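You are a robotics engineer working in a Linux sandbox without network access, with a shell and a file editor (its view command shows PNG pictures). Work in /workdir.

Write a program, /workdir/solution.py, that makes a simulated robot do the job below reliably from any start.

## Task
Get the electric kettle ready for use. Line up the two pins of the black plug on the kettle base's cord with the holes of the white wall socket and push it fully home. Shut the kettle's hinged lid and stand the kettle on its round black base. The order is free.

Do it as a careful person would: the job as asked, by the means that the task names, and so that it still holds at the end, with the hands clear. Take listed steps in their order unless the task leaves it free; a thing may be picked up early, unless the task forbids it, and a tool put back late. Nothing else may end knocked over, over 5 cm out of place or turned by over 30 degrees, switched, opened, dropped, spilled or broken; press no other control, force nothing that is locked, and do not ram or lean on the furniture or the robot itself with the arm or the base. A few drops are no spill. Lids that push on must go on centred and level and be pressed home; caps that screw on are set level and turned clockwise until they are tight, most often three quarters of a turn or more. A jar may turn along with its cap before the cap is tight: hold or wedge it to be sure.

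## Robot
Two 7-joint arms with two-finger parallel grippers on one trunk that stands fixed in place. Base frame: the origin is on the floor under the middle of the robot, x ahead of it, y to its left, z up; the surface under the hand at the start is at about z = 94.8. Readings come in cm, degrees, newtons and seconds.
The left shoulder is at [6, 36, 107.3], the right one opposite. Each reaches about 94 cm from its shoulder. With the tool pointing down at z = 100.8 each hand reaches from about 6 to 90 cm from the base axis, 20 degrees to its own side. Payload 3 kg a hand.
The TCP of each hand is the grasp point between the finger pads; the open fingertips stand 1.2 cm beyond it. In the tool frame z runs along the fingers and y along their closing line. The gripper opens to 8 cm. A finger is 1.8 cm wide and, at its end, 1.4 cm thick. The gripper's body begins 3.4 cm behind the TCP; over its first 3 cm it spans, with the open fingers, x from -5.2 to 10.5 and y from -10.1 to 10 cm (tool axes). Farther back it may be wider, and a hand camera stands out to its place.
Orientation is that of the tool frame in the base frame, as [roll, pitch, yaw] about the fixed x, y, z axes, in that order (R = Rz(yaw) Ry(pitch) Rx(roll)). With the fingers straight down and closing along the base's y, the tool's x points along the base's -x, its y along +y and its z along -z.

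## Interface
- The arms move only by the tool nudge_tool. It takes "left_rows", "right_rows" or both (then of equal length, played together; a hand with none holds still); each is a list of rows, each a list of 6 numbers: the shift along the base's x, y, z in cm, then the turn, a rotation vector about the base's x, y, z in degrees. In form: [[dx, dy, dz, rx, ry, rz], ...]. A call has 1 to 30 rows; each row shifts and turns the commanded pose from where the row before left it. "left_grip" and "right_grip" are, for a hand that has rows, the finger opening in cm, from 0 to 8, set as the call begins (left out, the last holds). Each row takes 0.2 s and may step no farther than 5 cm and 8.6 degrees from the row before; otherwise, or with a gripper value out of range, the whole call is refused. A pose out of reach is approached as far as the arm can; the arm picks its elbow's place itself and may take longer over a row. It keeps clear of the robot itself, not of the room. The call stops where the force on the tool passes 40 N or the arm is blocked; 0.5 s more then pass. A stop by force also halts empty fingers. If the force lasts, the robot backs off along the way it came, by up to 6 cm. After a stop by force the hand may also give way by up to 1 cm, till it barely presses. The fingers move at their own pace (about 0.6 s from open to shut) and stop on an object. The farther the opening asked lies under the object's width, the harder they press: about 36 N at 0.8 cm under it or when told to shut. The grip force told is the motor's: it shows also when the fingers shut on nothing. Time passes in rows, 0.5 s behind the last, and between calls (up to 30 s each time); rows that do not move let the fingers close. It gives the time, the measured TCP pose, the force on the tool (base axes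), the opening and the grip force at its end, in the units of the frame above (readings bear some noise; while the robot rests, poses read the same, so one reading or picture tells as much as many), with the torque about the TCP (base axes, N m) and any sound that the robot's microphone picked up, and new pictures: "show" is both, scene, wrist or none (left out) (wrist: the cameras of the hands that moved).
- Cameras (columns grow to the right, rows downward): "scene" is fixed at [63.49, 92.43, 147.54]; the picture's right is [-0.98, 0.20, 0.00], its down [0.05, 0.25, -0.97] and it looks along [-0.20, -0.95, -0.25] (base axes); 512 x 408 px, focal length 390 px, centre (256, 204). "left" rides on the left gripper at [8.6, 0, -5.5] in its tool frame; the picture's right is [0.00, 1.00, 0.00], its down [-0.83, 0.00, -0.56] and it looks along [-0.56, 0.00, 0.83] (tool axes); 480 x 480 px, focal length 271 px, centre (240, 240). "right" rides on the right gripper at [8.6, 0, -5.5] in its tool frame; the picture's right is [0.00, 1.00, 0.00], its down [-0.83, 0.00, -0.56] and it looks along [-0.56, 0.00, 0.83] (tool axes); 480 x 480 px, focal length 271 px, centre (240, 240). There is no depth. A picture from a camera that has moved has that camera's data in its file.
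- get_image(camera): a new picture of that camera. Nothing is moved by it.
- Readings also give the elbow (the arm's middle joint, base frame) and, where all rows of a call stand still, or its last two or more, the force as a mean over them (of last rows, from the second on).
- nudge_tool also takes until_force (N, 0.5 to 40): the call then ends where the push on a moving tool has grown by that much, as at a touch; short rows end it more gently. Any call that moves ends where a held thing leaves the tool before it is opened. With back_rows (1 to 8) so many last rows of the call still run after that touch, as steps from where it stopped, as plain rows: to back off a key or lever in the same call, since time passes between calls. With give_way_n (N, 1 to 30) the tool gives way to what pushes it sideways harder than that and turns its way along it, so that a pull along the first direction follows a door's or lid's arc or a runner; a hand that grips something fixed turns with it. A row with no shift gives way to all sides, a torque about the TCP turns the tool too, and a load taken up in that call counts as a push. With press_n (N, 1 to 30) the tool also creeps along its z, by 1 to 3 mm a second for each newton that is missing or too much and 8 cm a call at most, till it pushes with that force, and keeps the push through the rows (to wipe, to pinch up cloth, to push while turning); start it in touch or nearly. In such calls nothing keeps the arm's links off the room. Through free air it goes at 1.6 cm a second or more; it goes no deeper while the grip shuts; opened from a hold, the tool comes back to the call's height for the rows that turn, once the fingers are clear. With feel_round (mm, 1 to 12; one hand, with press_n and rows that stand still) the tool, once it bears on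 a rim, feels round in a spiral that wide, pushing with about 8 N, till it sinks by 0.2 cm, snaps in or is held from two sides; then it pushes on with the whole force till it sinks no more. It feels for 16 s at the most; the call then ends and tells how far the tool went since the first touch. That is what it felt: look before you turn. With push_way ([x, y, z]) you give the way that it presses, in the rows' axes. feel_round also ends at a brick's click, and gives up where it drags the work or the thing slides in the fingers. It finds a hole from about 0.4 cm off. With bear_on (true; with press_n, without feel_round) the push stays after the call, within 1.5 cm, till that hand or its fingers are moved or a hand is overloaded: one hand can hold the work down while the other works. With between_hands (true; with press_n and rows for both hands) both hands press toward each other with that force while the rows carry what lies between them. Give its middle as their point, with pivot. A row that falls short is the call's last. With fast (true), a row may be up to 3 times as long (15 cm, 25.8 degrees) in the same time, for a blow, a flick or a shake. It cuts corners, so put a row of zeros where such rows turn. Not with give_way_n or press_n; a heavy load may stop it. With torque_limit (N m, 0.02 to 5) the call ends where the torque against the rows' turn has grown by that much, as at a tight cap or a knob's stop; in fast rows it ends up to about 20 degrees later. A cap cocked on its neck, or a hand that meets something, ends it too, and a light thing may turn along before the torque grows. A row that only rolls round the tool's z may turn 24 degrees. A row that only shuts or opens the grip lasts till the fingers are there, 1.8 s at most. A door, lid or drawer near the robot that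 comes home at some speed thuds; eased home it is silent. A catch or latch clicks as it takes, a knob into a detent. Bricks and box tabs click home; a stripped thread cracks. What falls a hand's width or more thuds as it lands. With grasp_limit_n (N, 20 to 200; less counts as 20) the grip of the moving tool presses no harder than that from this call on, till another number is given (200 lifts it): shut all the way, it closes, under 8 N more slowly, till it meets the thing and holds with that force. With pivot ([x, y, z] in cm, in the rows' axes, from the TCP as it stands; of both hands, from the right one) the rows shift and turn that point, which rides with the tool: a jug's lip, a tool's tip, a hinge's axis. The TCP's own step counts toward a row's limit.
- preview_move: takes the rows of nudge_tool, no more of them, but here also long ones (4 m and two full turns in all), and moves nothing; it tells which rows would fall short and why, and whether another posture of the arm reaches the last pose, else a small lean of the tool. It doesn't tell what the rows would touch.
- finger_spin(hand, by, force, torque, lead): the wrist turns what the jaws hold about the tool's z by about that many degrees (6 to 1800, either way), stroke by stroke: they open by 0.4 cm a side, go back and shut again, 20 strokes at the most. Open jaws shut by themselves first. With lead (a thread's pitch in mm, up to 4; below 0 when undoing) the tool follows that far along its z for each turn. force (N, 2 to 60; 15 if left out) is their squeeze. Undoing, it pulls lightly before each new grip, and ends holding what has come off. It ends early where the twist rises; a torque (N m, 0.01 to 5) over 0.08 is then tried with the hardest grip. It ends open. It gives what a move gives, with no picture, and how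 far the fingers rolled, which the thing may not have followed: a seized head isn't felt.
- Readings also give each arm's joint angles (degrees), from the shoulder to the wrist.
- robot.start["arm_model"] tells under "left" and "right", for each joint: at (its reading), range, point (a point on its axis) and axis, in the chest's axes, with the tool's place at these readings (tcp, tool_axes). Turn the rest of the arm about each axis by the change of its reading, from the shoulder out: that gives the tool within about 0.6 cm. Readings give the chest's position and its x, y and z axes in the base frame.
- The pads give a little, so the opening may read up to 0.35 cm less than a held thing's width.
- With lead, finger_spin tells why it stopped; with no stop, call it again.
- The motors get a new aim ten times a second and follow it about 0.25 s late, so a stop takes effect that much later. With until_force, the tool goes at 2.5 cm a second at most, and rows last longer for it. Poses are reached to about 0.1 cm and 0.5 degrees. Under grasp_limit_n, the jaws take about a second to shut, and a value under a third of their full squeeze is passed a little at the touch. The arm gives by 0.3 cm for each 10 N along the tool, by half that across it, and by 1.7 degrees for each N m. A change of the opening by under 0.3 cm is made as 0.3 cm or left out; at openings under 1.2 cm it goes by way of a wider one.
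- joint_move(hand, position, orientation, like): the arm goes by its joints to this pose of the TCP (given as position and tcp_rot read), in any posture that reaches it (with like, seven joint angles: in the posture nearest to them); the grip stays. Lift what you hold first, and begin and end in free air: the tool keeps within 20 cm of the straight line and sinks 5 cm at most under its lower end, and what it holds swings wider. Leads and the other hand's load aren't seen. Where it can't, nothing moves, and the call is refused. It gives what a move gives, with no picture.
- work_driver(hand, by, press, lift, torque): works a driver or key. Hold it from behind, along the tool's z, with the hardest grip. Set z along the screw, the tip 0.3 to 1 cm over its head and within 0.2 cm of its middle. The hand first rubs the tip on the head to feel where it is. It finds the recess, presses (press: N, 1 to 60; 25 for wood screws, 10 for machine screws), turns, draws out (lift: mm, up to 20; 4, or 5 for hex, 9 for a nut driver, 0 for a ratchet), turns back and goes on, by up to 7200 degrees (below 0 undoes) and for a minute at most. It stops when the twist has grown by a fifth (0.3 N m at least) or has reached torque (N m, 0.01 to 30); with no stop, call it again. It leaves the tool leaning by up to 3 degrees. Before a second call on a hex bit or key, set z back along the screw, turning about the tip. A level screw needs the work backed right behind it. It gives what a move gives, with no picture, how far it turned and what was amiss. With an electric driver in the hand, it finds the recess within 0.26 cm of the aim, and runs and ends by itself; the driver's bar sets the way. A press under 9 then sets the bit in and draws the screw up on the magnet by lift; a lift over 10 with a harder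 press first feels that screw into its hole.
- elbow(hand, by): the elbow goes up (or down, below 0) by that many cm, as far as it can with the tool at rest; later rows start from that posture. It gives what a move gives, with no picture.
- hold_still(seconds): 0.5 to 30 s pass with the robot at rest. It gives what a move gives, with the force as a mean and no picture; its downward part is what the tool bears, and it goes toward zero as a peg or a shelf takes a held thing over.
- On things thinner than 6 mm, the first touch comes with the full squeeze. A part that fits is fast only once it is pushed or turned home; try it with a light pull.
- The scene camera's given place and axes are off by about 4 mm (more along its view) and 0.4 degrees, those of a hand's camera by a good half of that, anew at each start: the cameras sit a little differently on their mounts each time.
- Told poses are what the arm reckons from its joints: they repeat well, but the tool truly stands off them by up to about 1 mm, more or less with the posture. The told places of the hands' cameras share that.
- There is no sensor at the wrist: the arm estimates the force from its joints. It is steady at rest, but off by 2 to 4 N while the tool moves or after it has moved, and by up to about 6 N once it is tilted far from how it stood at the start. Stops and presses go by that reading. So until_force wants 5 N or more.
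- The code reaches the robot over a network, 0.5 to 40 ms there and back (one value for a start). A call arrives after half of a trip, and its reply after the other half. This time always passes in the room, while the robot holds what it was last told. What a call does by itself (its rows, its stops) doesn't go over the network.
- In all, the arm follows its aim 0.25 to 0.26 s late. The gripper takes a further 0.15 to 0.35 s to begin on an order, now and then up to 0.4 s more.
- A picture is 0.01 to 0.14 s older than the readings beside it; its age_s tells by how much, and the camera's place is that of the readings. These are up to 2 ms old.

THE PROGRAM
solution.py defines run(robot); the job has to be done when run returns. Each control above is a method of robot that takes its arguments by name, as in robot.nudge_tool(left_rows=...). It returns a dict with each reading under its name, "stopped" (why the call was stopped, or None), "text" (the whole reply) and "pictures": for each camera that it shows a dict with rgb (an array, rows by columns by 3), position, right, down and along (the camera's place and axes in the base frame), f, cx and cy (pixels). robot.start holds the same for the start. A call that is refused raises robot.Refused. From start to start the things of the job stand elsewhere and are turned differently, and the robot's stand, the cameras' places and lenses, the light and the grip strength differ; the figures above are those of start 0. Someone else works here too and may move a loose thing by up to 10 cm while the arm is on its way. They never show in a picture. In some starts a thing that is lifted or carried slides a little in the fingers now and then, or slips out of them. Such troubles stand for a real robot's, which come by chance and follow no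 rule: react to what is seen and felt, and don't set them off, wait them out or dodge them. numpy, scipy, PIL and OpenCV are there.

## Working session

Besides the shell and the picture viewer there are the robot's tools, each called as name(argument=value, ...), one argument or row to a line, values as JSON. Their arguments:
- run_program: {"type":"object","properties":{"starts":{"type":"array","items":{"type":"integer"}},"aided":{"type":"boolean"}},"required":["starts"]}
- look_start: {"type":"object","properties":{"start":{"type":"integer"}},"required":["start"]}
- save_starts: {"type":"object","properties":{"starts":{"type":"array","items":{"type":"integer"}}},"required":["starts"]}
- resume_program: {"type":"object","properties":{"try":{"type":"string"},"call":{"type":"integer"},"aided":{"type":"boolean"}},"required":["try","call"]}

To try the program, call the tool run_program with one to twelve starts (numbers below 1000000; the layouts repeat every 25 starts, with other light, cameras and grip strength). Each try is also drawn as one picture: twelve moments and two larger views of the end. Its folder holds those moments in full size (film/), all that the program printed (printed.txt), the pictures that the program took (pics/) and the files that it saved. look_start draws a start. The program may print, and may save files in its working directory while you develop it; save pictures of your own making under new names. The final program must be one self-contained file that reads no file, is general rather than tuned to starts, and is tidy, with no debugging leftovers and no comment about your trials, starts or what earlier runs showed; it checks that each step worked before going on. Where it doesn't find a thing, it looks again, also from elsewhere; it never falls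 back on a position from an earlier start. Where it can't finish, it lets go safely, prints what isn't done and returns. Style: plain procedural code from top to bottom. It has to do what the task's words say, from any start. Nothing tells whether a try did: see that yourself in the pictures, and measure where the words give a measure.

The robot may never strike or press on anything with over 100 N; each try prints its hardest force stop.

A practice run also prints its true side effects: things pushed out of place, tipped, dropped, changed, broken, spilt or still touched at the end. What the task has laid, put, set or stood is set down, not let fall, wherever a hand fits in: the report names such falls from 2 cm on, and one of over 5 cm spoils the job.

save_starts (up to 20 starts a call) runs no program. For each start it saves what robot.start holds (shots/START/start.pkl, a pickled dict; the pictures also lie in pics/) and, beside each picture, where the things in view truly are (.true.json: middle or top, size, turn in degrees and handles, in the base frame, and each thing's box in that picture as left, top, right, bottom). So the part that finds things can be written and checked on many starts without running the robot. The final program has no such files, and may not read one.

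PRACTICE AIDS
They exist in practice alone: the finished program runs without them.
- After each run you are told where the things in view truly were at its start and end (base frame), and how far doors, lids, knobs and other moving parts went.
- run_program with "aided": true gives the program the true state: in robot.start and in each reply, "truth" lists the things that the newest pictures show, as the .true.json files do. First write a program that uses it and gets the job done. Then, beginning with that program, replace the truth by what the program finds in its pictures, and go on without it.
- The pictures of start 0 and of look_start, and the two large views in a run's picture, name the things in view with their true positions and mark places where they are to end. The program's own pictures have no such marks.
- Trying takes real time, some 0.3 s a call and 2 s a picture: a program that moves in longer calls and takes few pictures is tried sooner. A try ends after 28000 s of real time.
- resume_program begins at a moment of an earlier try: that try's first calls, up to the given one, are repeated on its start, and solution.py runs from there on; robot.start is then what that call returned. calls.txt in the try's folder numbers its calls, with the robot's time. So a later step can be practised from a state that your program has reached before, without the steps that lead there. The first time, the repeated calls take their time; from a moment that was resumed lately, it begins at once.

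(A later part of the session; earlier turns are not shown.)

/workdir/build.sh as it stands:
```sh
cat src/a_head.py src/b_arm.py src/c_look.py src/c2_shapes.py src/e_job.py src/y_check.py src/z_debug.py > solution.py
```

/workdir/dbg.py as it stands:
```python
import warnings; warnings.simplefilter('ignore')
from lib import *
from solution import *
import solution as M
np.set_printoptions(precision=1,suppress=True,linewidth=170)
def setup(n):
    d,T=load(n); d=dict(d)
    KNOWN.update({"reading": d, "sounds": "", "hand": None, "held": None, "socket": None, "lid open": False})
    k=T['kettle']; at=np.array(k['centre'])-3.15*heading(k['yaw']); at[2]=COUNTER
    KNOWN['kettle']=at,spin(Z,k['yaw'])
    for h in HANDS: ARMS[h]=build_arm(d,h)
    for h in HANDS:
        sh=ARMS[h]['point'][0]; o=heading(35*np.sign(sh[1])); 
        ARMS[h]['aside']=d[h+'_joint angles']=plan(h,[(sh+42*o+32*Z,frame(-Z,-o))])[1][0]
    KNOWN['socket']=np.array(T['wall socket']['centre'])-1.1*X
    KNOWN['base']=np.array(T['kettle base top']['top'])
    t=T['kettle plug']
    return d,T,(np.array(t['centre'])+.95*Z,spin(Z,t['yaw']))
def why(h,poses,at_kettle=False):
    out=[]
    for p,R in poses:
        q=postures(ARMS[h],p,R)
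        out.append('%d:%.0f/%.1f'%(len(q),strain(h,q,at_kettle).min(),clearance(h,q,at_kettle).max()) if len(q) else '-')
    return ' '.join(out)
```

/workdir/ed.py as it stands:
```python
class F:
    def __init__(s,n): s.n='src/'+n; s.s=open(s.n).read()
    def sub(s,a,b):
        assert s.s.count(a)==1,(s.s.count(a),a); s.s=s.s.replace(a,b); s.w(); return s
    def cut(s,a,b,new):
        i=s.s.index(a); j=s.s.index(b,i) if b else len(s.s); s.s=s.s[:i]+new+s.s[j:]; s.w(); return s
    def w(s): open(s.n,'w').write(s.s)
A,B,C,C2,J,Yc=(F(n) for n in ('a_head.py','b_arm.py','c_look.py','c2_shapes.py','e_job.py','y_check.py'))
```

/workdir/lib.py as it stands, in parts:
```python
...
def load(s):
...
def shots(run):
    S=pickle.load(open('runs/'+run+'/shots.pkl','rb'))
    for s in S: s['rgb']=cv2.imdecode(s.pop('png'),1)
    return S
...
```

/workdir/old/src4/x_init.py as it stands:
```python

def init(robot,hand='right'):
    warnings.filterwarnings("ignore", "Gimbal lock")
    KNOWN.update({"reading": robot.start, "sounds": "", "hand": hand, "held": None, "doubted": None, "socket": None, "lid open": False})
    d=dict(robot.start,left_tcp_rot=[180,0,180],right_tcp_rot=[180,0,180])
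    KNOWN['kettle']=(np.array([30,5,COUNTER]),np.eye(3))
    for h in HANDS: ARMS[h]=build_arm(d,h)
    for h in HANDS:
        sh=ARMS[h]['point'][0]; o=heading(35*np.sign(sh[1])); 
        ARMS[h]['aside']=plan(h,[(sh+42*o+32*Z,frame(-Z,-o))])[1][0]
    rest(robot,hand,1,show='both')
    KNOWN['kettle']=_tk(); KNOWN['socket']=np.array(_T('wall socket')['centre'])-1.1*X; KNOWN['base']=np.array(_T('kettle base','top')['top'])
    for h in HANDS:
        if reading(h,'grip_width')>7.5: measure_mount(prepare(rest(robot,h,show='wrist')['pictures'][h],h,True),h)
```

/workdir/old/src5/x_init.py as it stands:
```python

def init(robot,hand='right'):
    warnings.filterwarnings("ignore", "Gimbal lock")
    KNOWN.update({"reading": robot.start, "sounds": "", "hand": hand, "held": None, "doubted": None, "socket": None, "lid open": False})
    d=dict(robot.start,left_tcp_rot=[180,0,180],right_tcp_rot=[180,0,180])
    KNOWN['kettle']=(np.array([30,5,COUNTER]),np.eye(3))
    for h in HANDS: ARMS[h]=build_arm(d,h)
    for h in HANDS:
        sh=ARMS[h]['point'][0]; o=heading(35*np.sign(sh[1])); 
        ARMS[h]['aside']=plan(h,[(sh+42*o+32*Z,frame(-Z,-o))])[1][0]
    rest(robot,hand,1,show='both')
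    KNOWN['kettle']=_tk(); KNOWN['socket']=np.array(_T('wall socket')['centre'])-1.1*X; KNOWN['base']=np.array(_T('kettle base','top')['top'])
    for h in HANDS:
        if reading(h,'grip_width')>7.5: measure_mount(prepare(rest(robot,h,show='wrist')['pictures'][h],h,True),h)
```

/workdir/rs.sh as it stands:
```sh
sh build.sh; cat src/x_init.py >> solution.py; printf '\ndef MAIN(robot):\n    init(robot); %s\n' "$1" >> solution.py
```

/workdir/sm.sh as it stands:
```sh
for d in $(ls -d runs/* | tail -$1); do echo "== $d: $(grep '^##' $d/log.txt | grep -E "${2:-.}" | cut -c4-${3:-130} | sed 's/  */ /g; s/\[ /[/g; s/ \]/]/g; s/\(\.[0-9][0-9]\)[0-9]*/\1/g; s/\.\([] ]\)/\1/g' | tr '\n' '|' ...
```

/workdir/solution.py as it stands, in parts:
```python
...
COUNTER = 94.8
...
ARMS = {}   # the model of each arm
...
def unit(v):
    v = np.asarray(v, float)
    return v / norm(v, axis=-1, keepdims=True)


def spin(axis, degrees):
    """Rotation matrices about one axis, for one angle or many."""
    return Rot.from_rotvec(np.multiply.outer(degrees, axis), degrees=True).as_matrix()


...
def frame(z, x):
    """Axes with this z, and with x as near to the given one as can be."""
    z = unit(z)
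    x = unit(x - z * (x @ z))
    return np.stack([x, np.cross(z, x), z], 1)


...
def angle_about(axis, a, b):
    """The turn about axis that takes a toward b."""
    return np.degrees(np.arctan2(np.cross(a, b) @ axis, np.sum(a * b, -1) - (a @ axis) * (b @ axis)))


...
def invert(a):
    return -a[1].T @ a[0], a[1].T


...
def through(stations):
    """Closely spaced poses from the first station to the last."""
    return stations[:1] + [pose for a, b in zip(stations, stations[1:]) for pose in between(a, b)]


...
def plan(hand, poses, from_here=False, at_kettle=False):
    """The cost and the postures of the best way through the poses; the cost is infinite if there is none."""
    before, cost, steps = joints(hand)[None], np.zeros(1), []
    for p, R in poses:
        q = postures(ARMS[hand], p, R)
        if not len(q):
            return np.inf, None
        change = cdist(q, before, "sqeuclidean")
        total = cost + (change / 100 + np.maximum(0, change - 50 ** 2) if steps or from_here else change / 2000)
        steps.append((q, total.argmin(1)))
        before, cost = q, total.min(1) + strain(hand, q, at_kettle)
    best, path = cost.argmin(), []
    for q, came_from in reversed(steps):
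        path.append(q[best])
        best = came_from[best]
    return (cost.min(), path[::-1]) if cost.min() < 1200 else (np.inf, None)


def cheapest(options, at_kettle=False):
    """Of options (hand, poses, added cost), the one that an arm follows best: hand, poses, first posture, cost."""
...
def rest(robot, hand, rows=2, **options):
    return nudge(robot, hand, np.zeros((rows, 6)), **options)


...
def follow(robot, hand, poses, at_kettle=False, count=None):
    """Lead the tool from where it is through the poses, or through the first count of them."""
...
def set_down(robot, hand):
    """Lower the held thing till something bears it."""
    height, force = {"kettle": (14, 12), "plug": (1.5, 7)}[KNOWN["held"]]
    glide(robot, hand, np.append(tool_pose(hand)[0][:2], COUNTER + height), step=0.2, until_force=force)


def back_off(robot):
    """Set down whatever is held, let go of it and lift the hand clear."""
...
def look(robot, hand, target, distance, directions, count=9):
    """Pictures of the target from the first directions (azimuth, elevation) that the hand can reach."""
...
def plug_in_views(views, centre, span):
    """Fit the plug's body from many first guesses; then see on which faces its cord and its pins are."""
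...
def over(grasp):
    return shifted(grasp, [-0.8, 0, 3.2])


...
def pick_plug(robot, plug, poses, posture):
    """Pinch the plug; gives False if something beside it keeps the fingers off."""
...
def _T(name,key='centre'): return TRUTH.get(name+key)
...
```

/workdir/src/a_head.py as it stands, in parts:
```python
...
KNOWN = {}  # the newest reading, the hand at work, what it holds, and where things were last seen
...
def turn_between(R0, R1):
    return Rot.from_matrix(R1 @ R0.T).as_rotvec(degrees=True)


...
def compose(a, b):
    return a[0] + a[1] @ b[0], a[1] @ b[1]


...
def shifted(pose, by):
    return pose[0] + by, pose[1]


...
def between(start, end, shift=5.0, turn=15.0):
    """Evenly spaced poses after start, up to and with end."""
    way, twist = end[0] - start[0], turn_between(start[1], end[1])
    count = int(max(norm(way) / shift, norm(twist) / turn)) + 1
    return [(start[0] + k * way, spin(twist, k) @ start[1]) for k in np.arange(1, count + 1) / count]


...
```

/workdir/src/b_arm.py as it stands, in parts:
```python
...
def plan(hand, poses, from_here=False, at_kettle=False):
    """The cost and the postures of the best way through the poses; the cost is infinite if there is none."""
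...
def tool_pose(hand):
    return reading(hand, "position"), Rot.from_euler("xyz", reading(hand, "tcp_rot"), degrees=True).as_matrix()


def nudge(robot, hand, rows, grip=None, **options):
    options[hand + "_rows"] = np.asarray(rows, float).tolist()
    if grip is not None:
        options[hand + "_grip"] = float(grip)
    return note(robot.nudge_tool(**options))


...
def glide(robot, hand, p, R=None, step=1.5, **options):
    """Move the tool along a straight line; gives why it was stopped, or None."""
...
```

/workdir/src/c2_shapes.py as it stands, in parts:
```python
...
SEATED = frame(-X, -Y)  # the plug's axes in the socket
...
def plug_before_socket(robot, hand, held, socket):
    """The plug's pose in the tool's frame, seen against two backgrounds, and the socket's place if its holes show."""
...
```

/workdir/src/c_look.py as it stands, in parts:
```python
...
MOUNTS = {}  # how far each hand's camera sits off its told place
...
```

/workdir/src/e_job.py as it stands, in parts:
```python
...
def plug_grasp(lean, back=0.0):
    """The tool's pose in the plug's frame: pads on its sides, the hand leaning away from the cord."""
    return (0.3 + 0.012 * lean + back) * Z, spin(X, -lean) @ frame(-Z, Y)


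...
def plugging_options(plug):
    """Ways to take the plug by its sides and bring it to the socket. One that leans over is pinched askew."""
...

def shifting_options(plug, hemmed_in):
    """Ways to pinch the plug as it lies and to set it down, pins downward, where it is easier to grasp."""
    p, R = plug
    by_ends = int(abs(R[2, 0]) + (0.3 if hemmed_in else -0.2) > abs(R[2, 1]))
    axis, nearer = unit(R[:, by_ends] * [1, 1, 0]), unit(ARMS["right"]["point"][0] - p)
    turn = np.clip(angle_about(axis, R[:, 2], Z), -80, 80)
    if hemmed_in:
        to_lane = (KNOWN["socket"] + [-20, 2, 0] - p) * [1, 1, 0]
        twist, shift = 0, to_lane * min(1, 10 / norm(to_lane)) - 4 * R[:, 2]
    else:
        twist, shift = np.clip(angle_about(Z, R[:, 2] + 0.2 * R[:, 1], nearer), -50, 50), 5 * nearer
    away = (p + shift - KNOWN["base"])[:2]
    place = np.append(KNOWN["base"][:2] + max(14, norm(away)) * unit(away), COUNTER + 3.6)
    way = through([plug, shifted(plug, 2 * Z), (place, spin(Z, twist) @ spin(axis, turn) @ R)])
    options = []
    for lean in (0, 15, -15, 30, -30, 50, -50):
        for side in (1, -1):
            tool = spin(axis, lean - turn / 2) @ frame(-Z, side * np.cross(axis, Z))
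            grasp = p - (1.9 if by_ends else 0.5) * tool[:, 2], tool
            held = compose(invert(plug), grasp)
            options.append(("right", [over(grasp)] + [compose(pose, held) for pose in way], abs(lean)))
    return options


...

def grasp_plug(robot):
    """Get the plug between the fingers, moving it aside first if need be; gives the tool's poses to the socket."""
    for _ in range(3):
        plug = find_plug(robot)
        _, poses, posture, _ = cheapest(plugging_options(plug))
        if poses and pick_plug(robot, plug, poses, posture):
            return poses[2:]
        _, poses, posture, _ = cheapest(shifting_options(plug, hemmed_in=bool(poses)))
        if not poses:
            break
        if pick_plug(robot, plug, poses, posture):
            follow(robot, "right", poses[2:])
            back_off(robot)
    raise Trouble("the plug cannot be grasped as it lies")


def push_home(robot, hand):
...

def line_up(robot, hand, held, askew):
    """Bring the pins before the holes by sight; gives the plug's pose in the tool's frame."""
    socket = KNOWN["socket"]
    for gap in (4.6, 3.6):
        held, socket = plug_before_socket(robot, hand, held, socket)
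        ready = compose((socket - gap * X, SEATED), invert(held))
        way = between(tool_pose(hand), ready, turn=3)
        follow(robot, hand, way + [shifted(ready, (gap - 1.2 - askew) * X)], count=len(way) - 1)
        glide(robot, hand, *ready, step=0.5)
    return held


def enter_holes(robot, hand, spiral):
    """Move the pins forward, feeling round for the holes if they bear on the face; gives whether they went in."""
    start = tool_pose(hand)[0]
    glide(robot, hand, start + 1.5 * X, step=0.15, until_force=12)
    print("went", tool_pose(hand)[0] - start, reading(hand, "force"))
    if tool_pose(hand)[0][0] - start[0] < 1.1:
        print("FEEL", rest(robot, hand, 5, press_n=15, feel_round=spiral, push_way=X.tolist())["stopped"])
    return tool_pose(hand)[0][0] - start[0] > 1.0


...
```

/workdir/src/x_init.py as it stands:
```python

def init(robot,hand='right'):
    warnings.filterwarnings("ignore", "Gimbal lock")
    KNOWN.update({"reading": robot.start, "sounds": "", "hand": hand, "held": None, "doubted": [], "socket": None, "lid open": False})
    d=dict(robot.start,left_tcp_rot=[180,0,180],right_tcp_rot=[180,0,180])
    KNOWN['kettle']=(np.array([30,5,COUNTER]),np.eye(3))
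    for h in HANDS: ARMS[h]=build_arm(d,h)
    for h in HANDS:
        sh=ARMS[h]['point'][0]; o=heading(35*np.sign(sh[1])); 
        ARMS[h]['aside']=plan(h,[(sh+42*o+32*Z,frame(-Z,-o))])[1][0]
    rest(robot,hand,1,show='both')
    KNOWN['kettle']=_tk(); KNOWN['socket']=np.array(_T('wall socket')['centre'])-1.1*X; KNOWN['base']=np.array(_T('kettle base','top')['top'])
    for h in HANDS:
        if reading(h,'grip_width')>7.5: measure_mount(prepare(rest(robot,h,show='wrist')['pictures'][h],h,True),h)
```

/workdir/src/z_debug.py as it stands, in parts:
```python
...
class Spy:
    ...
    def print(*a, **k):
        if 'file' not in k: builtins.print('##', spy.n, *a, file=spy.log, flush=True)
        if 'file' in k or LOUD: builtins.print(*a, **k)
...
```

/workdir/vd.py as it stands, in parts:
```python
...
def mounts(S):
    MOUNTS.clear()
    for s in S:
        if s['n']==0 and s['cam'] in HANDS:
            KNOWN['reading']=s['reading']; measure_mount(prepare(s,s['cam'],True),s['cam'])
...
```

View /workdir/v/a.png

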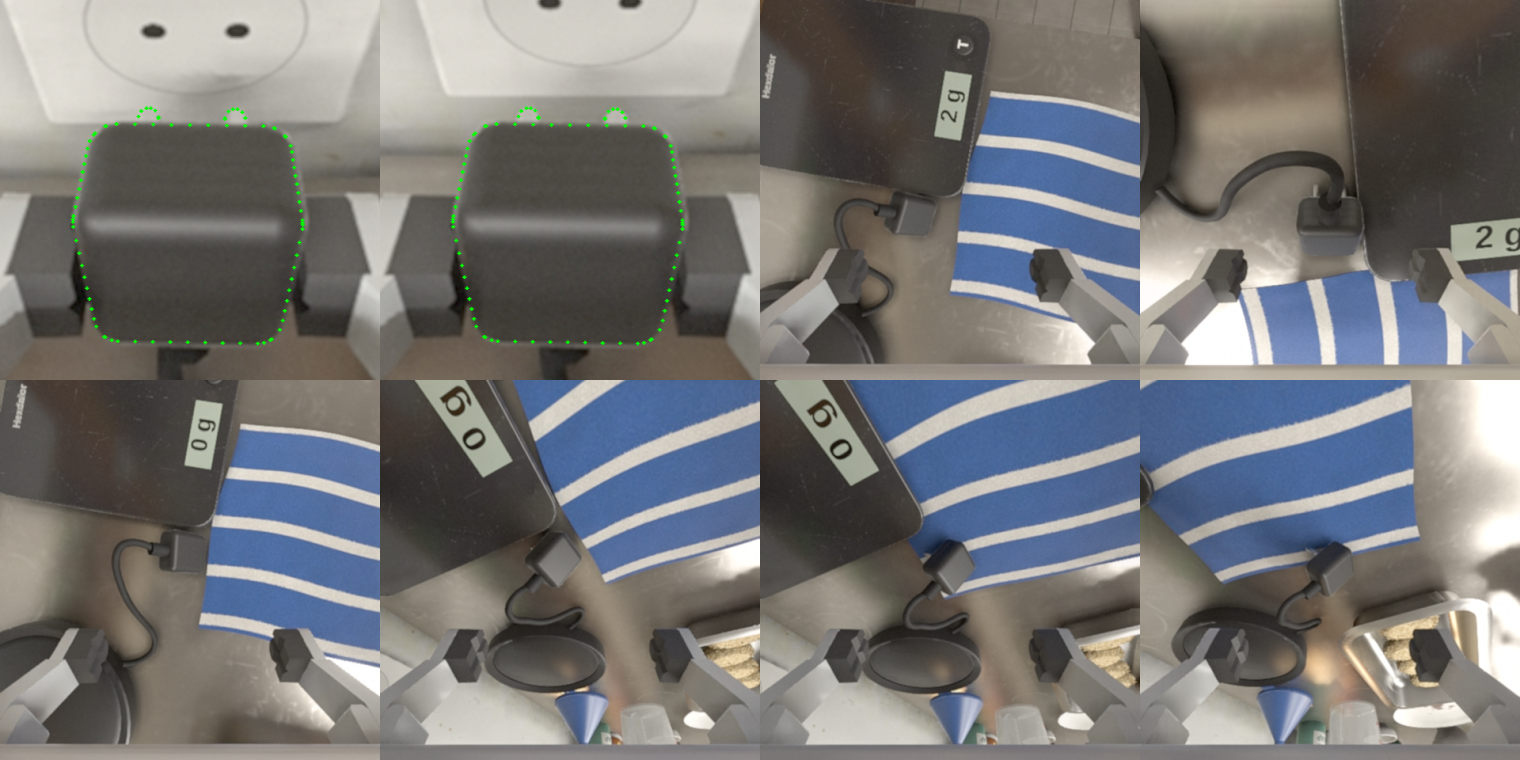

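```bash
cd /workdir && python - <<'E'
from vd import *
D=pickle.load(open('v/held.pkl','rb'))
o=[]
for r,g,_ in D:
    if len(g)<2: continue
    L=[]
    for v in g[:2]:
        KNOWN['reading']=v['reading']; L.append(np.degrees(np.arcsin(-tool_pose('right')[1][2,2])))
    o.append((int(r.split('start')[1])%25,round(L[0]),round(L[1]-L[0])))
print(sorted(o))
import dbg
seen=set()
for n in range(25):
    if n==21: continue
    dbg.setup(n); so=KNOWN['socket']
    if tuple(so) in seen: continue
    seen.add(tuple(so)); ok=[]
    for lean in range(-10,46,2):
        ready=compose((so-4.6*X-.2*Z,SEATED),plug_grasp(lean))
        if plan('right',[ready,shifted(ready,3.4*X)])[1]: ok.append(lean)
    print(n,so,ok)
E
```

```text
[(0, 9, 0), (0, 10, 0), (0, 10, 1), (0, 10, 3), (0, 11, 1), (1, 11, 1), (2, 30, 0), (2, 30, 1), (2, 30, 6), (3, 10, 2), (4, 10, 0), (4, 11, 3), (5, 2, 9), (5, 5, 7), (5, 5, 10), (6, 11, -2), (6, 11, 0), (7, 11, 1), (7, 12, 1), (7, 12, 1), (8, 11, 0), (8, 11, 0), (8, 11, 0), (9, 11, -2), (9, 11, 0), (10, 11, 0), (10, 11, 2), (11, 11, -1), (11, 11, 0), (12, 11, 0), (12, 11, 0), (13, 10, 0), (13, 11, -1), (14, 10, 0), (14, 10, 2), (15, 11, 1), (16, 10, -1), (16, 10, -1), (17, 11, 1), (18, 11, -1), (18, 11, 1), (19, 30, -1), (19, 30, 2), (19, 30, 2), (19, 30, 3), (19, 30, 4), (19, 30, 5), (20, 12, -1), (20, 12, 0), (20, 16, -1), (20, 16, 0), (20, 16, 0), (20, 16, 2), (22, 5, 1), (23, 10, 0), (24, 10, 15), (24, 10, 17), (24, 10, 18), (24, 11, -9), (24, 11, 14), (24, 11, 14), (24, 11, 15), (24, 11, 16)]
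0 [ 94.1 -16.5 103.6] [-8, -6, -4, -2, 0, 2, 4, 6, 8, 10, 12, 14, 16, 18, 20, 22, 24, 26, 28, 30, 32, 34, 36, 38, 40, 42, 44]
1 [ 94.1 -21.5 103.6] [-8, -6, -4, -2, 0, 2, 4, 6, 8, 10, 12, 14, 16, 18, 20, 22, 24, 26, 28, 30, 32, 34, 36, 38, 40, 42, 44]
2 [ 99.1 -26.5 103.6] [-8, -6, -4, -2, 6, 8, 10, 12, 22, 24, 26, 28, 30, 32, 34, 36, 38, 40, 42, 44]
14 [ 94.1 -26.5 103.6] [-8, -6, -4, 10, 12, 14, 16, 18, 20, 22, 24, 26, 28, 30, 32, 34, 36, 38, 40, 42, 44]
16 [ 94.1 -11.5 103.6] [-8, -6, -4, -2, 0, 2, 4, 6, 8, 10, 12, 14, 16, 18, 20, 22, 24, 26, 28, 30, 32, 34, 36, 38, 40, 42, 44]
20 [ 94.1 -31.5 103.6] [-8, -6, 12, 14, 16, 18, 20, 22, 24, 26, 28, 30, 32, 34, 36, 38, 40, 42, 44]
```

```bash
cd /workdir && sh rs.sh "exp(robot)" && cat >> solution.py <<'E'
def quick(robot):
    c=np.array(_T('kettle plug')['centre'])
    rest(robot,'right',1,grip=8)
    return plug_in_views(look(robot,'right',c,19,[(190,88),(130,50),(185,42),(245,50)],3),c,(3,3))[1]
def opts(plug,overs,end,twist,shift):
    p,R=plug; axis=unit(R[:,0]*[1,1,0]); turn=angle_about(axis,R[:,2],Z); s=np.sign(turn)
    place=np.append((p+shift)[:2],COUNTER+3.6)
    way=through([plug,shifted(plug,2*Z),(place,spin(Z,twist)@spin(axis,turn+s*overs)@R),(place,spin(Z,twist)@spin(axis,turn+s*end)@R)])
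    options=[]
    for lean in (0,15,-15,30,-30):
        for side in (1,-1):
            tool=spin(axis,lean-(turn+s*overs)/2)@frame(-Z,side*np.cross(axis,Z)); grasp=p-.5*tool[:,2],tool; held=compose(invert(plug),grasp)
            options.append(('right',[over(grasp)]+[compose(q,held) for q in way],abs(lean)))
    return options
def exp(robot):
    for overs,end,twist,far in ((20,20,0,0),(45,20,0,0),(20,20,-60,0),(20,20,60,0),(20,20,0,6)):
        plug=quick(robot)
        if plug[1][2,1]>-.3: break
        sh=np.array([72,-29,0])-plug[0] if not far else far*unit(plug[0]-np.array(_T('kettle base','top')['top']))
        _,poses,posture,_=cheapest(opts(plug,overs,end,twist,sh))
        if poses and pick_plug(robot,plug,poses,posture):
            follow(robot,'right',poses[2:]); set_down(robot,'right'); print('HELD',_T('kettle plug')['centre'],_T('kettle plug')['yaw'],_T('kettle plug')['tilt']); KNOWN['held']=None; back_off(robot)
        rest(robot,'right',2,show='wrist'); print('RES',overs,end,twist,far,bool(poses),_T('kettle plug')['centre'],_T('kettle plug')['yaw'],_T('kettle plug')['tilt'],_T('kettle base','top')['top'],_T('kettle base','top')['yaw'])
E
```

```text
(no output)
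```

resume_program(
  try="039_start620",
  call=153,
  aided=true,
)

```text
start 620: the program ran to its end; ended at 511 s after 132 calls; force stops 0; side effects: none; picture: runs/040_start620/film.png
truly, at the start (base frame, cm): kettle plug middle [71.7, -30.9, 96.9], turned 12.0 degrees; wall socket middle [95.2, -31.5, 103.6], turned -90.0 degrees; kettle lid middle [33.6, 9.9, 120.4], turned to 81.8 degrees (shut 0.0, open 82.0); kettle middle [32.5, 8.1, 104.6], turned 58.0 degrees; kettle base top [83.3, -17.0, 96.5], turned -169.0 degrees
truly, at the end (base frame, cm): kettle plug middle [65.9, -29.4, 96.8], turned 87.0 degrees; wall socket middle [95.2, -31.5, 103.6], turned -90.0 degrees; kettle lid middle [30.9, 5.7, 114.7], turned to -0.0 degrees (shut 0.0, open 82.0); kettle middle [32.5, 8.1, 104.6], turned 57.0 degrees; kettle base top [80.2, -15.0, 96.5], turned 154.0 degrees; kettle base cord middle [69.2, -23.5, 98.0]; dish cloth middle [58.5, -37.0, 94.9], its own corners [[48.3, -25.9, 95.1], [47.3, -46.6, 94.9], [68.2, -47.6, 94.9], [69.1, -26.9, 94.9]], 100% lying open; kitchen scale middle [80.0, -45.0, 95.7], turned -90.0 degrees; kettle base middle [80.2, -15.0, 95.9], turned 154.0 degrees; breaded croquette middle [56.5, -13.0, 96.2]; breaded croquette middle [57.4, -7.6, 96.2]; steel pan middle [56.5, -5.0, 96.8], turned -90.0 degrees; breaded croquette middle [56.6, -2.3, 96.2]; breaded croquette middle [55.7, 3.0, 96.2]; funnel middle [85.0, 3.0, 101.0], turned -90.0 degrees; kettle switch middle [41.9, 4.9, 97.0], turned to 0.0 degrees (shut 0.0, open 14.0)
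truly, parts that move: kettle lid turns from 0 (shut) to 82 (open) degrees: 81.8 at the start, -0 to 81.8 on the way, -0 at the end; kettle switch turns from 0 (shut) to 14 (open) degrees: 0 at the start, 0 to 0 on the way, 0 at the end; soap pump slides from 0 (shut) to 14 (open) mm: -0 at the start, -0 to -0 on the way, -0 at the end; spray bottle trigger turns from 0 (shut) to 20 (open) degrees: -0 at the start, -0 to -0 on the way, -0 at the end; kitchen scale tare button slides from 0 (shut) to 2 (open) mm: -0 at the start, -0 to -0 on the way, -0 at the end; light switch rocker turns from -7 (shut) to 7 (open) degrees: 7 at the start, 7 to 7 on the way, 7 at the end
```

```bash
cd /workdir && sh sm.sh 1 . 160
```

```text
== runs/040_start620: 11 plug total [0.7 0.53] up [0.02 -0.7 0.71]|11 E plug 0.70 [-0.7 0.2 -0.2] [-44 -1 0] 45|23 RES 20 20 0 0 True [74.1, -34.7, 96.4] 83.0 45 [82.6, -16.6, 96.5] -174.0|31 plug total [0.71 0.54] up [0.04 -0.7 0.71]|31 E plug 0.71 [-0.7 0.2 -0.1] [-45 -3 1] 45|50 HELD [71.2, -29.0, 96.9] 85.0 20|53 RES 45 20 0 0 True [71.1, -29.5, 96.4] 93.0 45 [82.1, -14.5, 96.5] 164.0|62 plug total [1.05 0.76] up [-0 -0.74 0.68]|62 E plug 1.05 [-0.7 -0 -0.2] [-47 0 -0] 45|77 HELD [71.8, -28.6, 96.8] 33.0 22|80 RES 20 20 -60 0 True [75.3, -34.1, 96.5] 103.0 44 [83.2, -16.0, 96.5] 180.0|88 plug total [0.85 0.6] up [-0.07 -0.73 0.68]|88 E plug 0.85 [-0.6 -0.1 -0.3] [-47 4 1] 44|104 HELD [71.8, -29.7, 96.8] 164.0 22|107 RES 20 20 60 0 True [68.8, -27.5, 96.7] 109.0 42 [80.1, -14.1, 96.5] 145.0|115 plug total [1.12 0.88] up [-0.29 -0.64 0.71]|115 E plug 1.12 [-0.7 0 -0.1] [-42 16 6] 42|129 HELD [64.8, -31.6, 97.0] 110.0 0|132 RES 20 20 0 6 True [65.9, -29.4, 96.8] 87.0 41 [80.2, -15.0, 96.5] 154.0|
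```

```bash
cd /workdir && cat > /tmp/e.py <<'E'
from ed import *
J.cut('def line_up','def enter_holes','''def line_up(robot, hand, held, askew):
    """Bring the pins before the holes by sight, as level as the arm can; gives the plug's pose in the tool's frame."""
    socket = KNOWN["socket"]
    for gap in (1.5, 0.5):
        held, socket = plug_before_socket(robot, hand, held, socket)
        tips = shifted(held, -3.1 * held[1][:, 2])
        for pitch in range(0, 16, 2):
            ready = compose((socket - gap * X, spin(Y, pitch) @ SEATED), invert(tips))
            way = between(tool_pose(hand), ready, turn=3) + [shifted(ready, (gap + 1.9 - askew) * X)]
            if plan(hand, way, True)[1]:
                break
        print("pitch", pitch)
        follow(robot, hand, way, count=len(way) - 2)
        glide(robot, hand, *ready, step=0.5)
    return held


''')
J.sub('''def shifting_options''','''def propping_options(plug):
    """Ways to the socket for a plug that lies cord upward: it is propped on its pins while the hand turns on it."""
    yaw, pitch, roll = Rot.from_matrix(plug[1]).as_euler("ZXY", degrees=True)
    if pitch > -15 or abs(roll) > 24:
        return []
    propped = np.append(plug[0][:2], COUNTER + 4), spin(Z, yaw) @ spin(X, 15)
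    rising = [(propped[0], spin(turn_between(plug[1], propped[1]), k) @ plug[1]) for k in (0, 0.35, 0.7, 1)]
    start = [compose(pose, plug_grasp(22 + pitch, 0.3)) for pose in [plug] + rising]
    return [(hand, [over(start[0])] + start + between(start[-1], poses[1], turn=40) + poses[2:], cost)
            for hand, poses, cost in plugging_options(propped)]


def shifting_options''')
J.sub('''def grasp_plug''','''def turn_on_plug(robot, hand, R):
    """Press the pins on the counter, so that the plug stays as it is while the tool turns to the axes R."""
    set_down(robot, hand)
    rest(robot, hand, 4, press_n=12, push_way=[0, 0, -1])
    row = np.append(0 * X, turn_between(tool_pose(hand)[1], R) / 20)
    nudge(robot, hand, [row] * 20, press_n=12, push_way=[0, 0, -1])


def grasp_plug''')
J.cut('''        _, poses, posture, _ = cheapest(shifting_options''','''        if not poses:\n            break''','''        if not poses:
            _, poses, posture, _ = cheapest(propping_options(plug))
            if poses and pick_plug(robot, plug, poses, posture):
                follow(robot, "right", poses[2:], count=4)
                turn_on_plug(robot, "right", poses[7][1])
                return poses[8:]
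        _, poses, posture, _ = cheapest(shifting_options(plug, hemmed_in=bool(poses)))
''')
J.sub('''    return [(hand, [over(start[0])] + start + between(start[-1], poses[1], turn=40) + poses[2:], cost)
            for hand, poses, cost in plugging_options(propped)]''','''    start = [over(start[0])] + start + [compose(propped, plug_grasp(0))]
    return [(hand, start + poses[1:], cost) for hand, poses, cost in plugging_options(propped)]''')
E
PYTHONPATH=. python /tmp/e.py; cat > mo.sh <<'E'
python -c "
from vd import *
S=shots('$1'); mounts(S); print('MOUNTS.update(%s)'%{k:v.round(4).tolist() for k,v in MOUNTS.items()})"
E
sh build.sh; sh rs.sh "$(sh mo.sh 039_start620); KNOWN['held']='plug'; insert_plug(robot, compose(invert(tool_pose('right')), (KNOWN['socket']-5*X, SEATED))); release(robot,'right',8); glide(robot,'right',tool_pose('right')[0]-6*X+Z); plug_gap(robot)"
```

```text
(no output)
```

resume_program(
  try="039_start620",
  call=93,
  aided=true,
)

```text
start 620: the program ran to its end; ended at 247 s after 25 calls; force stops 0; side effects: kettle base plug is still touched; picture: runs/041_start620/film.png
truly, at the start (base frame, cm): kettle plug middle [71.7, -30.9, 96.9], turned 12.0 degrees; wall socket middle [95.2, -31.5, 103.6], turned -90.0 degrees; kettle lid middle [33.6, 9.9, 120.4], turned to 81.8 degrees (shut 0.0, open 82.0); kettle middle [32.5, 8.1, 104.6], turned 58.0 degrees; kettle base top [83.3, -17.0, 96.5], turned -169.0 degrees
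truly, at the end (base frame, cm): kettle plug middle [90.8, -32.0, 104.6], turned -90.0 degrees; wall socket middle [95.2, -31.5, 103.6], turned -90.0 degrees; kettle lid middle [30.9, 5.7, 114.7], turned to -0.0 degrees (shut 0.0, open 82.0); kettle middle [32.5, 8.1, 104.6], turned 57.0 degrees; kettle base cord middle [83.1, -30.4, 97.4]; teacup middle [102.0, -37.0, 113.1], turned -40.0 degrees; teacup middle [102.0, -24.5, 113.1], turned -50.0 degrees; kitchen scale middle [80.0, -45.0, 95.7], turned -90.0 degrees; kettle base middle [83.0, -17.5, 95.9], turned -155.0 degrees; tumbler middle [113.0, -30.0, 114.6], turned -90.0 degrees; tumbler middle [113.0, -20.5, 114.6], turned -90.0 degrees; dish cloth middle [58.2, -37.2, 94.9], its own corners [[47.8, -26.3, 95.1], [47.2, -47.0, 94.9], [68.1, -47.7, 94.9], [68.6, -27.0, 94.9]], 100% lying open; funnel middle [85.0, 3.0, 101.0], turned -90.0 degrees; light switch rocker middle [93.4, -57.0, 134.3], turned to 7.0 degrees (shut -7.0, open 7.0); breaded croquette middle [57.4, -7.6, 96.2]; steel pan middle [56.5, -5.0, 96.8], turned -90.0 degrees
truly, parts that move: kettle lid turns from 0 (shut) to 82 (open) degrees: 81.8 at the start, -0 to 81.8 on the way, -0 at the end; kettle switch turns from 0 (shut) to 14 (open) degrees: 0 at the start, 0 to 0 on the way, 0 at the end; soap pump slides from 0 (shut) to 14 (open) mm: -0 at the start, -0 to -0 on the way, -0 at the end; spray bottle trigger turns from 0 (shut) to 20 (open) degrees: -0 at the start, -0 to -0 on the way, -0 at the end; kitchen scale tare button slides from 0 (shut) to 2 (open) mm: -0 at the start, -0 to -0 on the way, -0 at the end; light switch rocker turns from -7 (shut) to 7 (open) degrees: 7 at the start, 7 to 7 on the way, 7 at the end
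CRASH
```

```bash
cd /workdir && sh sm.sh 1 . 160; sh rs.sh "$(sh mo.sh 039_start620); print(attempt(robot,fetch_plug,1)); plug_gap(robot)"
```

```text
== runs/041_start620: 5 E inhand [-0.1 0 0.1] [0 11 -1] 77|5 pitch 8|10 E inhand [-0.1 -0 0.2] [0 8 -0] 81|10 pitch 6|12 went [0.83 0.01 0.14] [-0.2 -0.6 3.5]|13 FEEL None|17 plug_before_socket 0.49 0.99 [0.13 0.02 -0.27]|17 E inhand [-0.1 0 0.1] [-2 9 0] 79|17 pitch 8|21 E inhand [-0.2 0 0.1] [-0 8 0] 81|21 pitch 8|23 went [0.56 -0.03 0.05] [-1.8 -0.2 2.6]|24 FEEL None|25 Traceback (most recent call last):|
```

resume_program(
  try="039_start620",
  call=153,
  aided=true,
)

```text
start 620: the program ran to its end; ended at 672 s after 158 calls; force stops 0; side effects: none; picture: runs/042_start620/film.png
truly, at the start (base frame, cm): kettle plug middle [71.7, -30.9, 96.9], turned 12.0 degrees; wall socket middle [95.2, -31.5, 103.6], turned -90.0 degrees; kettle lid middle [33.6, 9.9, 120.4], turned to 81.8 degrees (shut 0.0, open 82.0); kettle middle [32.5, 8.1, 104.6], turned 58.0 degrees; kettle base top [83.3, -17.0, 96.5], turned -169.0 degrees
truly, at the end (base frame, cm): kettle plug middle [69.7, -32.7, 96.5], turned 91.0 degrees; wall socket middle [95.2, -31.5, 103.6], turned -90.0 degrees; kettle middle [32.5, 8.1, 104.6], turned 57.0 degrees; kettle base top [81.7, -16.1, 96.5], turned 170.0 degrees; teacup middle [102.0, -24.5, 113.1], turned -50.0 degrees; teacup middle [102.0, -37.0, 113.1], turned -40.0 degrees; kettle base middle [81.7, -16.1, 95.9], turned 170.0 degrees; kettle base cord middle [72.3, -27.2, 98.1]; kitchen scale middle [80.0, -45.0, 95.7], turned -90.0 degrees; tumbler middle [113.0, -30.0, 114.6], turned -90.0 degrees; tumbler middle [113.0, -20.5,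 114.6], turned -90.0 degrees; dish cloth middle [61.2, -36.0, 94.9], its own corners [[51.6, -24.3, 95.1], [49.4, -44.9, 94.9], [70.2, -47.2, 94.9], [72.4, -26.6, 94.9]], 100% lying open; funnel middle [85.0, 3.0, 101.0], turned -90.0 degrees; breaded croquette middle [56.5, -13.0, 96.2]; breaded croquette middle [57.4, -7.6, 96.2]; light switch rocker middle [93.4, -57.0, 134.3], turned to 7.0 degrees (shut -7.0, open 7.0)
truly, parts that move: kettle lid turns from 0 (shut) to 82 (open) degrees: 81.8 at the start, -0 to 81.8 on the way, -0 at the end; kitchen scale tare button slides from 0 (shut) to 2 (open) mm: -0 at the start, -0 to -0 on the way, -0 at the end; light switch rocker turns from -7 (shut) to 7 (open) degrees: 7 at the start, 7 to 7 on the way, 7 at the end; soap pump slides from 0 (shut) to 14 (open) mm: -0 at the start, -0 to -0 on the way, -0 at the end
```

```bash
cd /workdir && sh sm.sh 1 . 160; grep -B8 -A3 turn_on_plug runs/$(ls runs | tail -1)/log.txt | sed -E 's/^([0-9]+) [0-9.]+ [A-Za-z_>]+>([a-z_]+) r /\1 \2 /; s/, /,/g; s/\] \[[-0-9,]*\] F/] F/; s/ttle.*//; s/stopped.*  *plug/S plug/' | cut -c1-170
```

```text
== runs/042_start620: 13 E spot [7, 14, 4, 8]|22 plug total [0.49 0.38] up [0.27 0.36 0.89]|22 E plug 0.49 [-1.3 -0.1 0.8] [24 -13 18] 45|22 E spot [8, 11, 10, 12]|31 plug total [0.36 0.36] up [0.31 -0.03 0.95]|31 E plug 0.36 [1.4 3.2 0.6] [4 -18 38] 45|31 E spot [13, 12, 2, 11]|40 plug total [0.2 0.16] up [0.15 -0.77 0.61]|40 E plug 0.20 [14.9 -4.1 -0.1] [-34 57 -129] 45|48 plug total [0.72 0.57] up [0.02 -0.75 0.67]|48 E plug 0.72 [-0.7 0.2 -0.2] [-48 -1 -0] 45|73 E spot [9, 20, 4, 16]|83 plug total [0.37 0.32] up [0.25 0.75 0.62]|83 E plug 0.37 [2.3 8.8 0.2] [3 -66 -127] 43|92 plug total [0.82 0.56] up [-0.02 -0.7 0.71]|92 E plug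 0.82 [-0.6 0 -0.1] [-44 1 1] 43|116 E spot [9, 3, 18, 5]|125 plug total [0.38 0.35] up [-0.14 -0.45 0.88]|125 E plug 0.38 [2.9 8.6 0.2] [-29 -3 45] 43|134 plug total [0.92 0.69] up [-0.01 -0.72 0.69]|134 E plug 0.92 [-0.6 0 -0.2] [-46 0 1] 43|149 TROUBLE fetch_plug the plug cannot be grasped as it lies|151 the plug cannot be grasped as it lies|158 plug_gap 0.09 [-1.43 -0.04 -0.13] [-0.16 -4.92 -1.2]|
```

```bash
cd /workdir && cat > T.sh <<'E'
awk -v a=$2 -v b=$3 '($1>=a && $1<=b && $1!="##")' runs/$1/log.txt | sed -E 's/^([0-9]+) [0-9.]+ [A-Za-z_>]*>([a-z_]+>[a-z_]+) r /\1 \2 /; s/, /,/g; s/\] \[[-0-9,]*\] F/] F/; s/ttle\[.*//; s/stopped.*  *plug/S plug/; s/ M \[[^]]*\]//; s/take_posture/tp/' | cut -c1-150
E
sh T.sh 041_start620 7 25; sh build.sh; python - <<'E'
import dbg
from dbg import *
setup(20)
for p,yaw,pitch in (([69.2,-32.7,97.1],91,-45),):
    plug=np.array(p),spin(Z,yaw)@spin(X,pitch)
    for h,poses,c in propping_options(plug)[2::4]:
        print(c,len(poses),plan(h,poses)[0],why(h,poses[:12]))
E
```

```text
7 line_up>glide [88.95,-31.65,104.11] F [0.3,-1.0,-0.2] w 3.55   plug[90.6,-31.6,103.7]/-90.0/81 
8 plug_before_socket>snap [88.92,-31.62,104.13] F [0.7,-4.1,0.5] w 3.55   plug[90.6,-31.6,103.7]/-90.0/81 
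9 plug_before_socket>glide [88.1,-31.27,104.16] F [1.7,-4.0,0.4] w 3.55   plug[89.8,-31.2,103.7]/-90.0/81 
10 plug_before_socket>snap [88.1,-31.26,104.14] F [1.7,-4.0,0.4] w 3.55   plug[89.8,-31.2,103.7]/-90.0/81 
11 line_up>glide [89.82,-31.57,104.08] F [0.1,-2.8,-2.2] w 3.55   plug[91.5,-31.5,103.7]/-90.0/83 
12 enter_holes>glide [90.65,-31.56,104.22] F [-0.2,-0.6,3.5] w 3.55  S plug[92.4,-31.5,103.8]/-90.0/83 
13 insert_plug>enter_holes [90.75,-31.61,104.47] F [-4.3,7.2,-8.5] w 3.55   plug[92.4,-31.5,104.0]/-89.0/79 
14 insert_plug>glide [89.14,-32.4,105.15] F [1.9,-0.3,1.3] w 3.54   plug[90.8,-32.4,104.7]/-90.0/79 
15 plug_before_socket>snap [89.05,-32.41,105.16] F [1.9,-2.1,1.2] w 3.54   plug[90.7,-32.4,104.7]/-90.0/79 
16 plug_before_socket>glide [88.22,-32.17,105.19] F [3.2,-1.9,-0.4] w 3.54   plug[89.9,-32.1,104.7]/-90.0/79 
17 plug_before_socket>snap [88.21,-32.13,105.16] F [3.1,-1.8,-0.3] w 3.54   plug[89.9,-32.1,104.7]/-90.0/79 
18 line_up>glide [88.81,-31.55,104.17] F [1.1,-2.0,1.7] w 3.54   plug[90.5,-31.5,103.7]/-90.0/81 
19 plug_before_socket>snap [88.83,-31.54,104.2] F [1.3,-1.9,1.6] w 3.54   plug[90.5,-31.5,103.8]/-90.0/81 
20 plug_before_socket>glide [87.97,-31.23,104.19] F [2.7,-2.0,1.0] w 3.54   plug[89.7,-31.2,103.8]/-90.0/81 
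21 plug_before_socket>snap [87.97,-31.21,104.19] F [2.6,-1.8,1.2] w 3.54   plug[89.7,-31.2,103.8]/-90.0/81 
22 line_up>glide [89.85,-31.52,104.18] F [1.4,-2.0,-1.5] w 3.54   plug[91.5,-31.5,103.8]/-90.0/81 
23 enter_holes>glide [90.41,-31.55,104.23] F [-1.8,-0.2,2.6] w 3.54  S plug[92.1,-31.5,103.8]/-90.0/81 
24 insert_plug>enter_holes [90.79,-31.57,104.66] F [-3.1,6.7,-8.0] w 3.55   plug[92.4,-31.5,104.1]/-90.0/76 
25 insert_plug>glide [89.11,-32.05,105.13] F [3.0,-1.0,0.6] w 3.55   plug[90.8,-32.0,104.6]/-90.0/76 
3 26 inf 123:0/5.8 121:12/2.6 121:1/4.3 101:0/6.1 86:0/6.1 57:0/5.1 91:0/6.1 96:0/6.2 99:0/8.7 97:0/8.7 100:0/8.5 100:0/8.3
10 24 593.6109319623835 123:0/5.8 121:12/2.6 121:1/4.3 101:0/6.1 86:0/6.1 57:0/5.1 91:0/6.1 105:0/6.3 108:0/8.8 105:0/8.8 111:0/8.0 114:0/7.7
```

```bash
cd /workdir && sh T.sh 042_start620 49 63; sed -i 's/if cost.min() < 1200 else/if cost.min() < 1e9 else/' solution.py; python - <<'E'
import dbg
from dbg import *
setup(20); print(ARMS['right']['range'].T)
for p,yaw,pitch in (([69.2,-32.7,97.1],91,-45),):
    plug=np.array(p),spin(Z,yaw)@spin(X,pitch)
    for h,poses,c in propping_options(plug)[5:7]:
        cost,path=plan(h,poses); print(c,len(poses),cost)
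        if path: print(' '.join(str(q.round().astype(int).tolist()).replace(' ','') for q in path[:14]))
E
```

```text
49 travel>tp [71.62,-34.52,100.87] F [2.1,0.5,0.3] w 8.0   plug[73.4,-34.7,96.4]/84.0/45 
50 check_plug>snap [71.63,-34.49,100.87] F [4.2,1.4,0.1] w 8.0   plug[73.4,-34.7,96.4]/84.0/45 
51 grasp_plug>pick_plug [71.63,-34.49,100.87] F [4.3,1.4,0.1] w 4.5   plug[73.4,-34.7,96.4]/84.0/45 
52 reach>glide [72.0,-34.49,99.8] F [0.2,-0.9,-0.5] w 4.5   plug[73.4,-34.7,96.4]/84.0/45 
53 reach>glide [72.37,-34.45,98.16] F [-0.1,-2.2,1.7] w 4.5  S plug[73.4,-34.7,96.4]/84.0/45 
54 pick_plug>take [72.38,-34.46,98.17] F [0.7,-2.1,3.0] w 3.54   plug[73.4,-34.6,96.4]/84.0/45 
55 follow>tp [72.44,-34.47,99.52] F [2.6,0.9,-1.6] w 3.54   plug[73.4,-34.6,97.7]/84.0/44 
56 follow>tp [71.31,-34.56,99.5] F [0.6,-0.6,-0.3] w 3.54   plug[72.0,-34.6,97.5]/85.0/32 
57 follow>tp [70.18,-34.61,99.32] F [0.5,-0.3,-1.1] w 3.54   plug[70.4,-34.6,97.3]/87.0/20 
58 follow>tp [69.03,-34.57,99.08] F [0.0,1.6,-1.0] w 3.54   plug[68.8,-34.6,97.0]/88.0/8 
59 follow>tp [67.93,-34.67,99.02] F [1.1,0.4,2.7] w 3.54   plug[67.4,-34.7,97.0]/90.0/3 
60 set_down>glide [67.97,-34.68,99.02] F [0.1,-0.7,2.5] w 3.54  S plug[67.4,-34.7,97.0]/90.0/4 
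61 back_off>release [67.94,-34.56,98.89] F [-0.1,0.1,-1.7] w 4.83   plug[72.0,-34.0,96.4]/98.0/43 
62 back_off>glide [70.8,-34.66,107.36] F [-0.2,0.6,-1.3] w 4.83   plug[72.0,-34.0,96.4]/98.0/43 
63 grasp_plug>find_plug [70.8,-34.66,107.36] F [-0.1,0.7,-1.3] w 8.0   plug[72.0,-34.0,96.4]/98.0/43 
[[-164.  -99. -164.    6. -164.  -33. -209.]
 [ 164.   99.  164.  174.  164.  179.  119.]]
4 25 565.4747681432698
[77,37,-78,121,58,40,-35] [73,43,-75,119,66,41,-40] [77,50,-82,118,72,49,-41] [66,62,-86,102,63,81,-34] [50,78,-95,77,69,115,-32] [30,82,-98,44,76,138,-23] [52,88,-106,83,81,118,-35] [66,68,-90,101,69,86,-35] [67,50,-82,102,52,75,-29] [63,35,-70,107,40,59,-42] [57,26,-59,109,33,48,-59] [45,20,-45,111,29,40,-77] [32,18,-30,111,26,36,-96] [17,18,-14,110,22,33,-114]
10 24 593.6109319623835
[-67,29,73,122,-50,35,36] [-64,36,70,120,-61,37,42] [-68,42,77,119,-65,43,43] [-60,56,83,102,-58,76,36] [-45,73,89,78,-62,110,34] [-25,79,92,44,-67,134,26] [-47,86,103,83,-78,116,38] [-63,70,92,106,-75,81,42] [-64,50,84,107,-56,69,36] [-64,40,77,111,-48,53,12] [-63,35,72,114,-42,42,-12] [-62,34,69,114,-38,35,-36] [-60,35,67,113,-34,32,-60] [-58,37,66,111,-32,32,-83]
```

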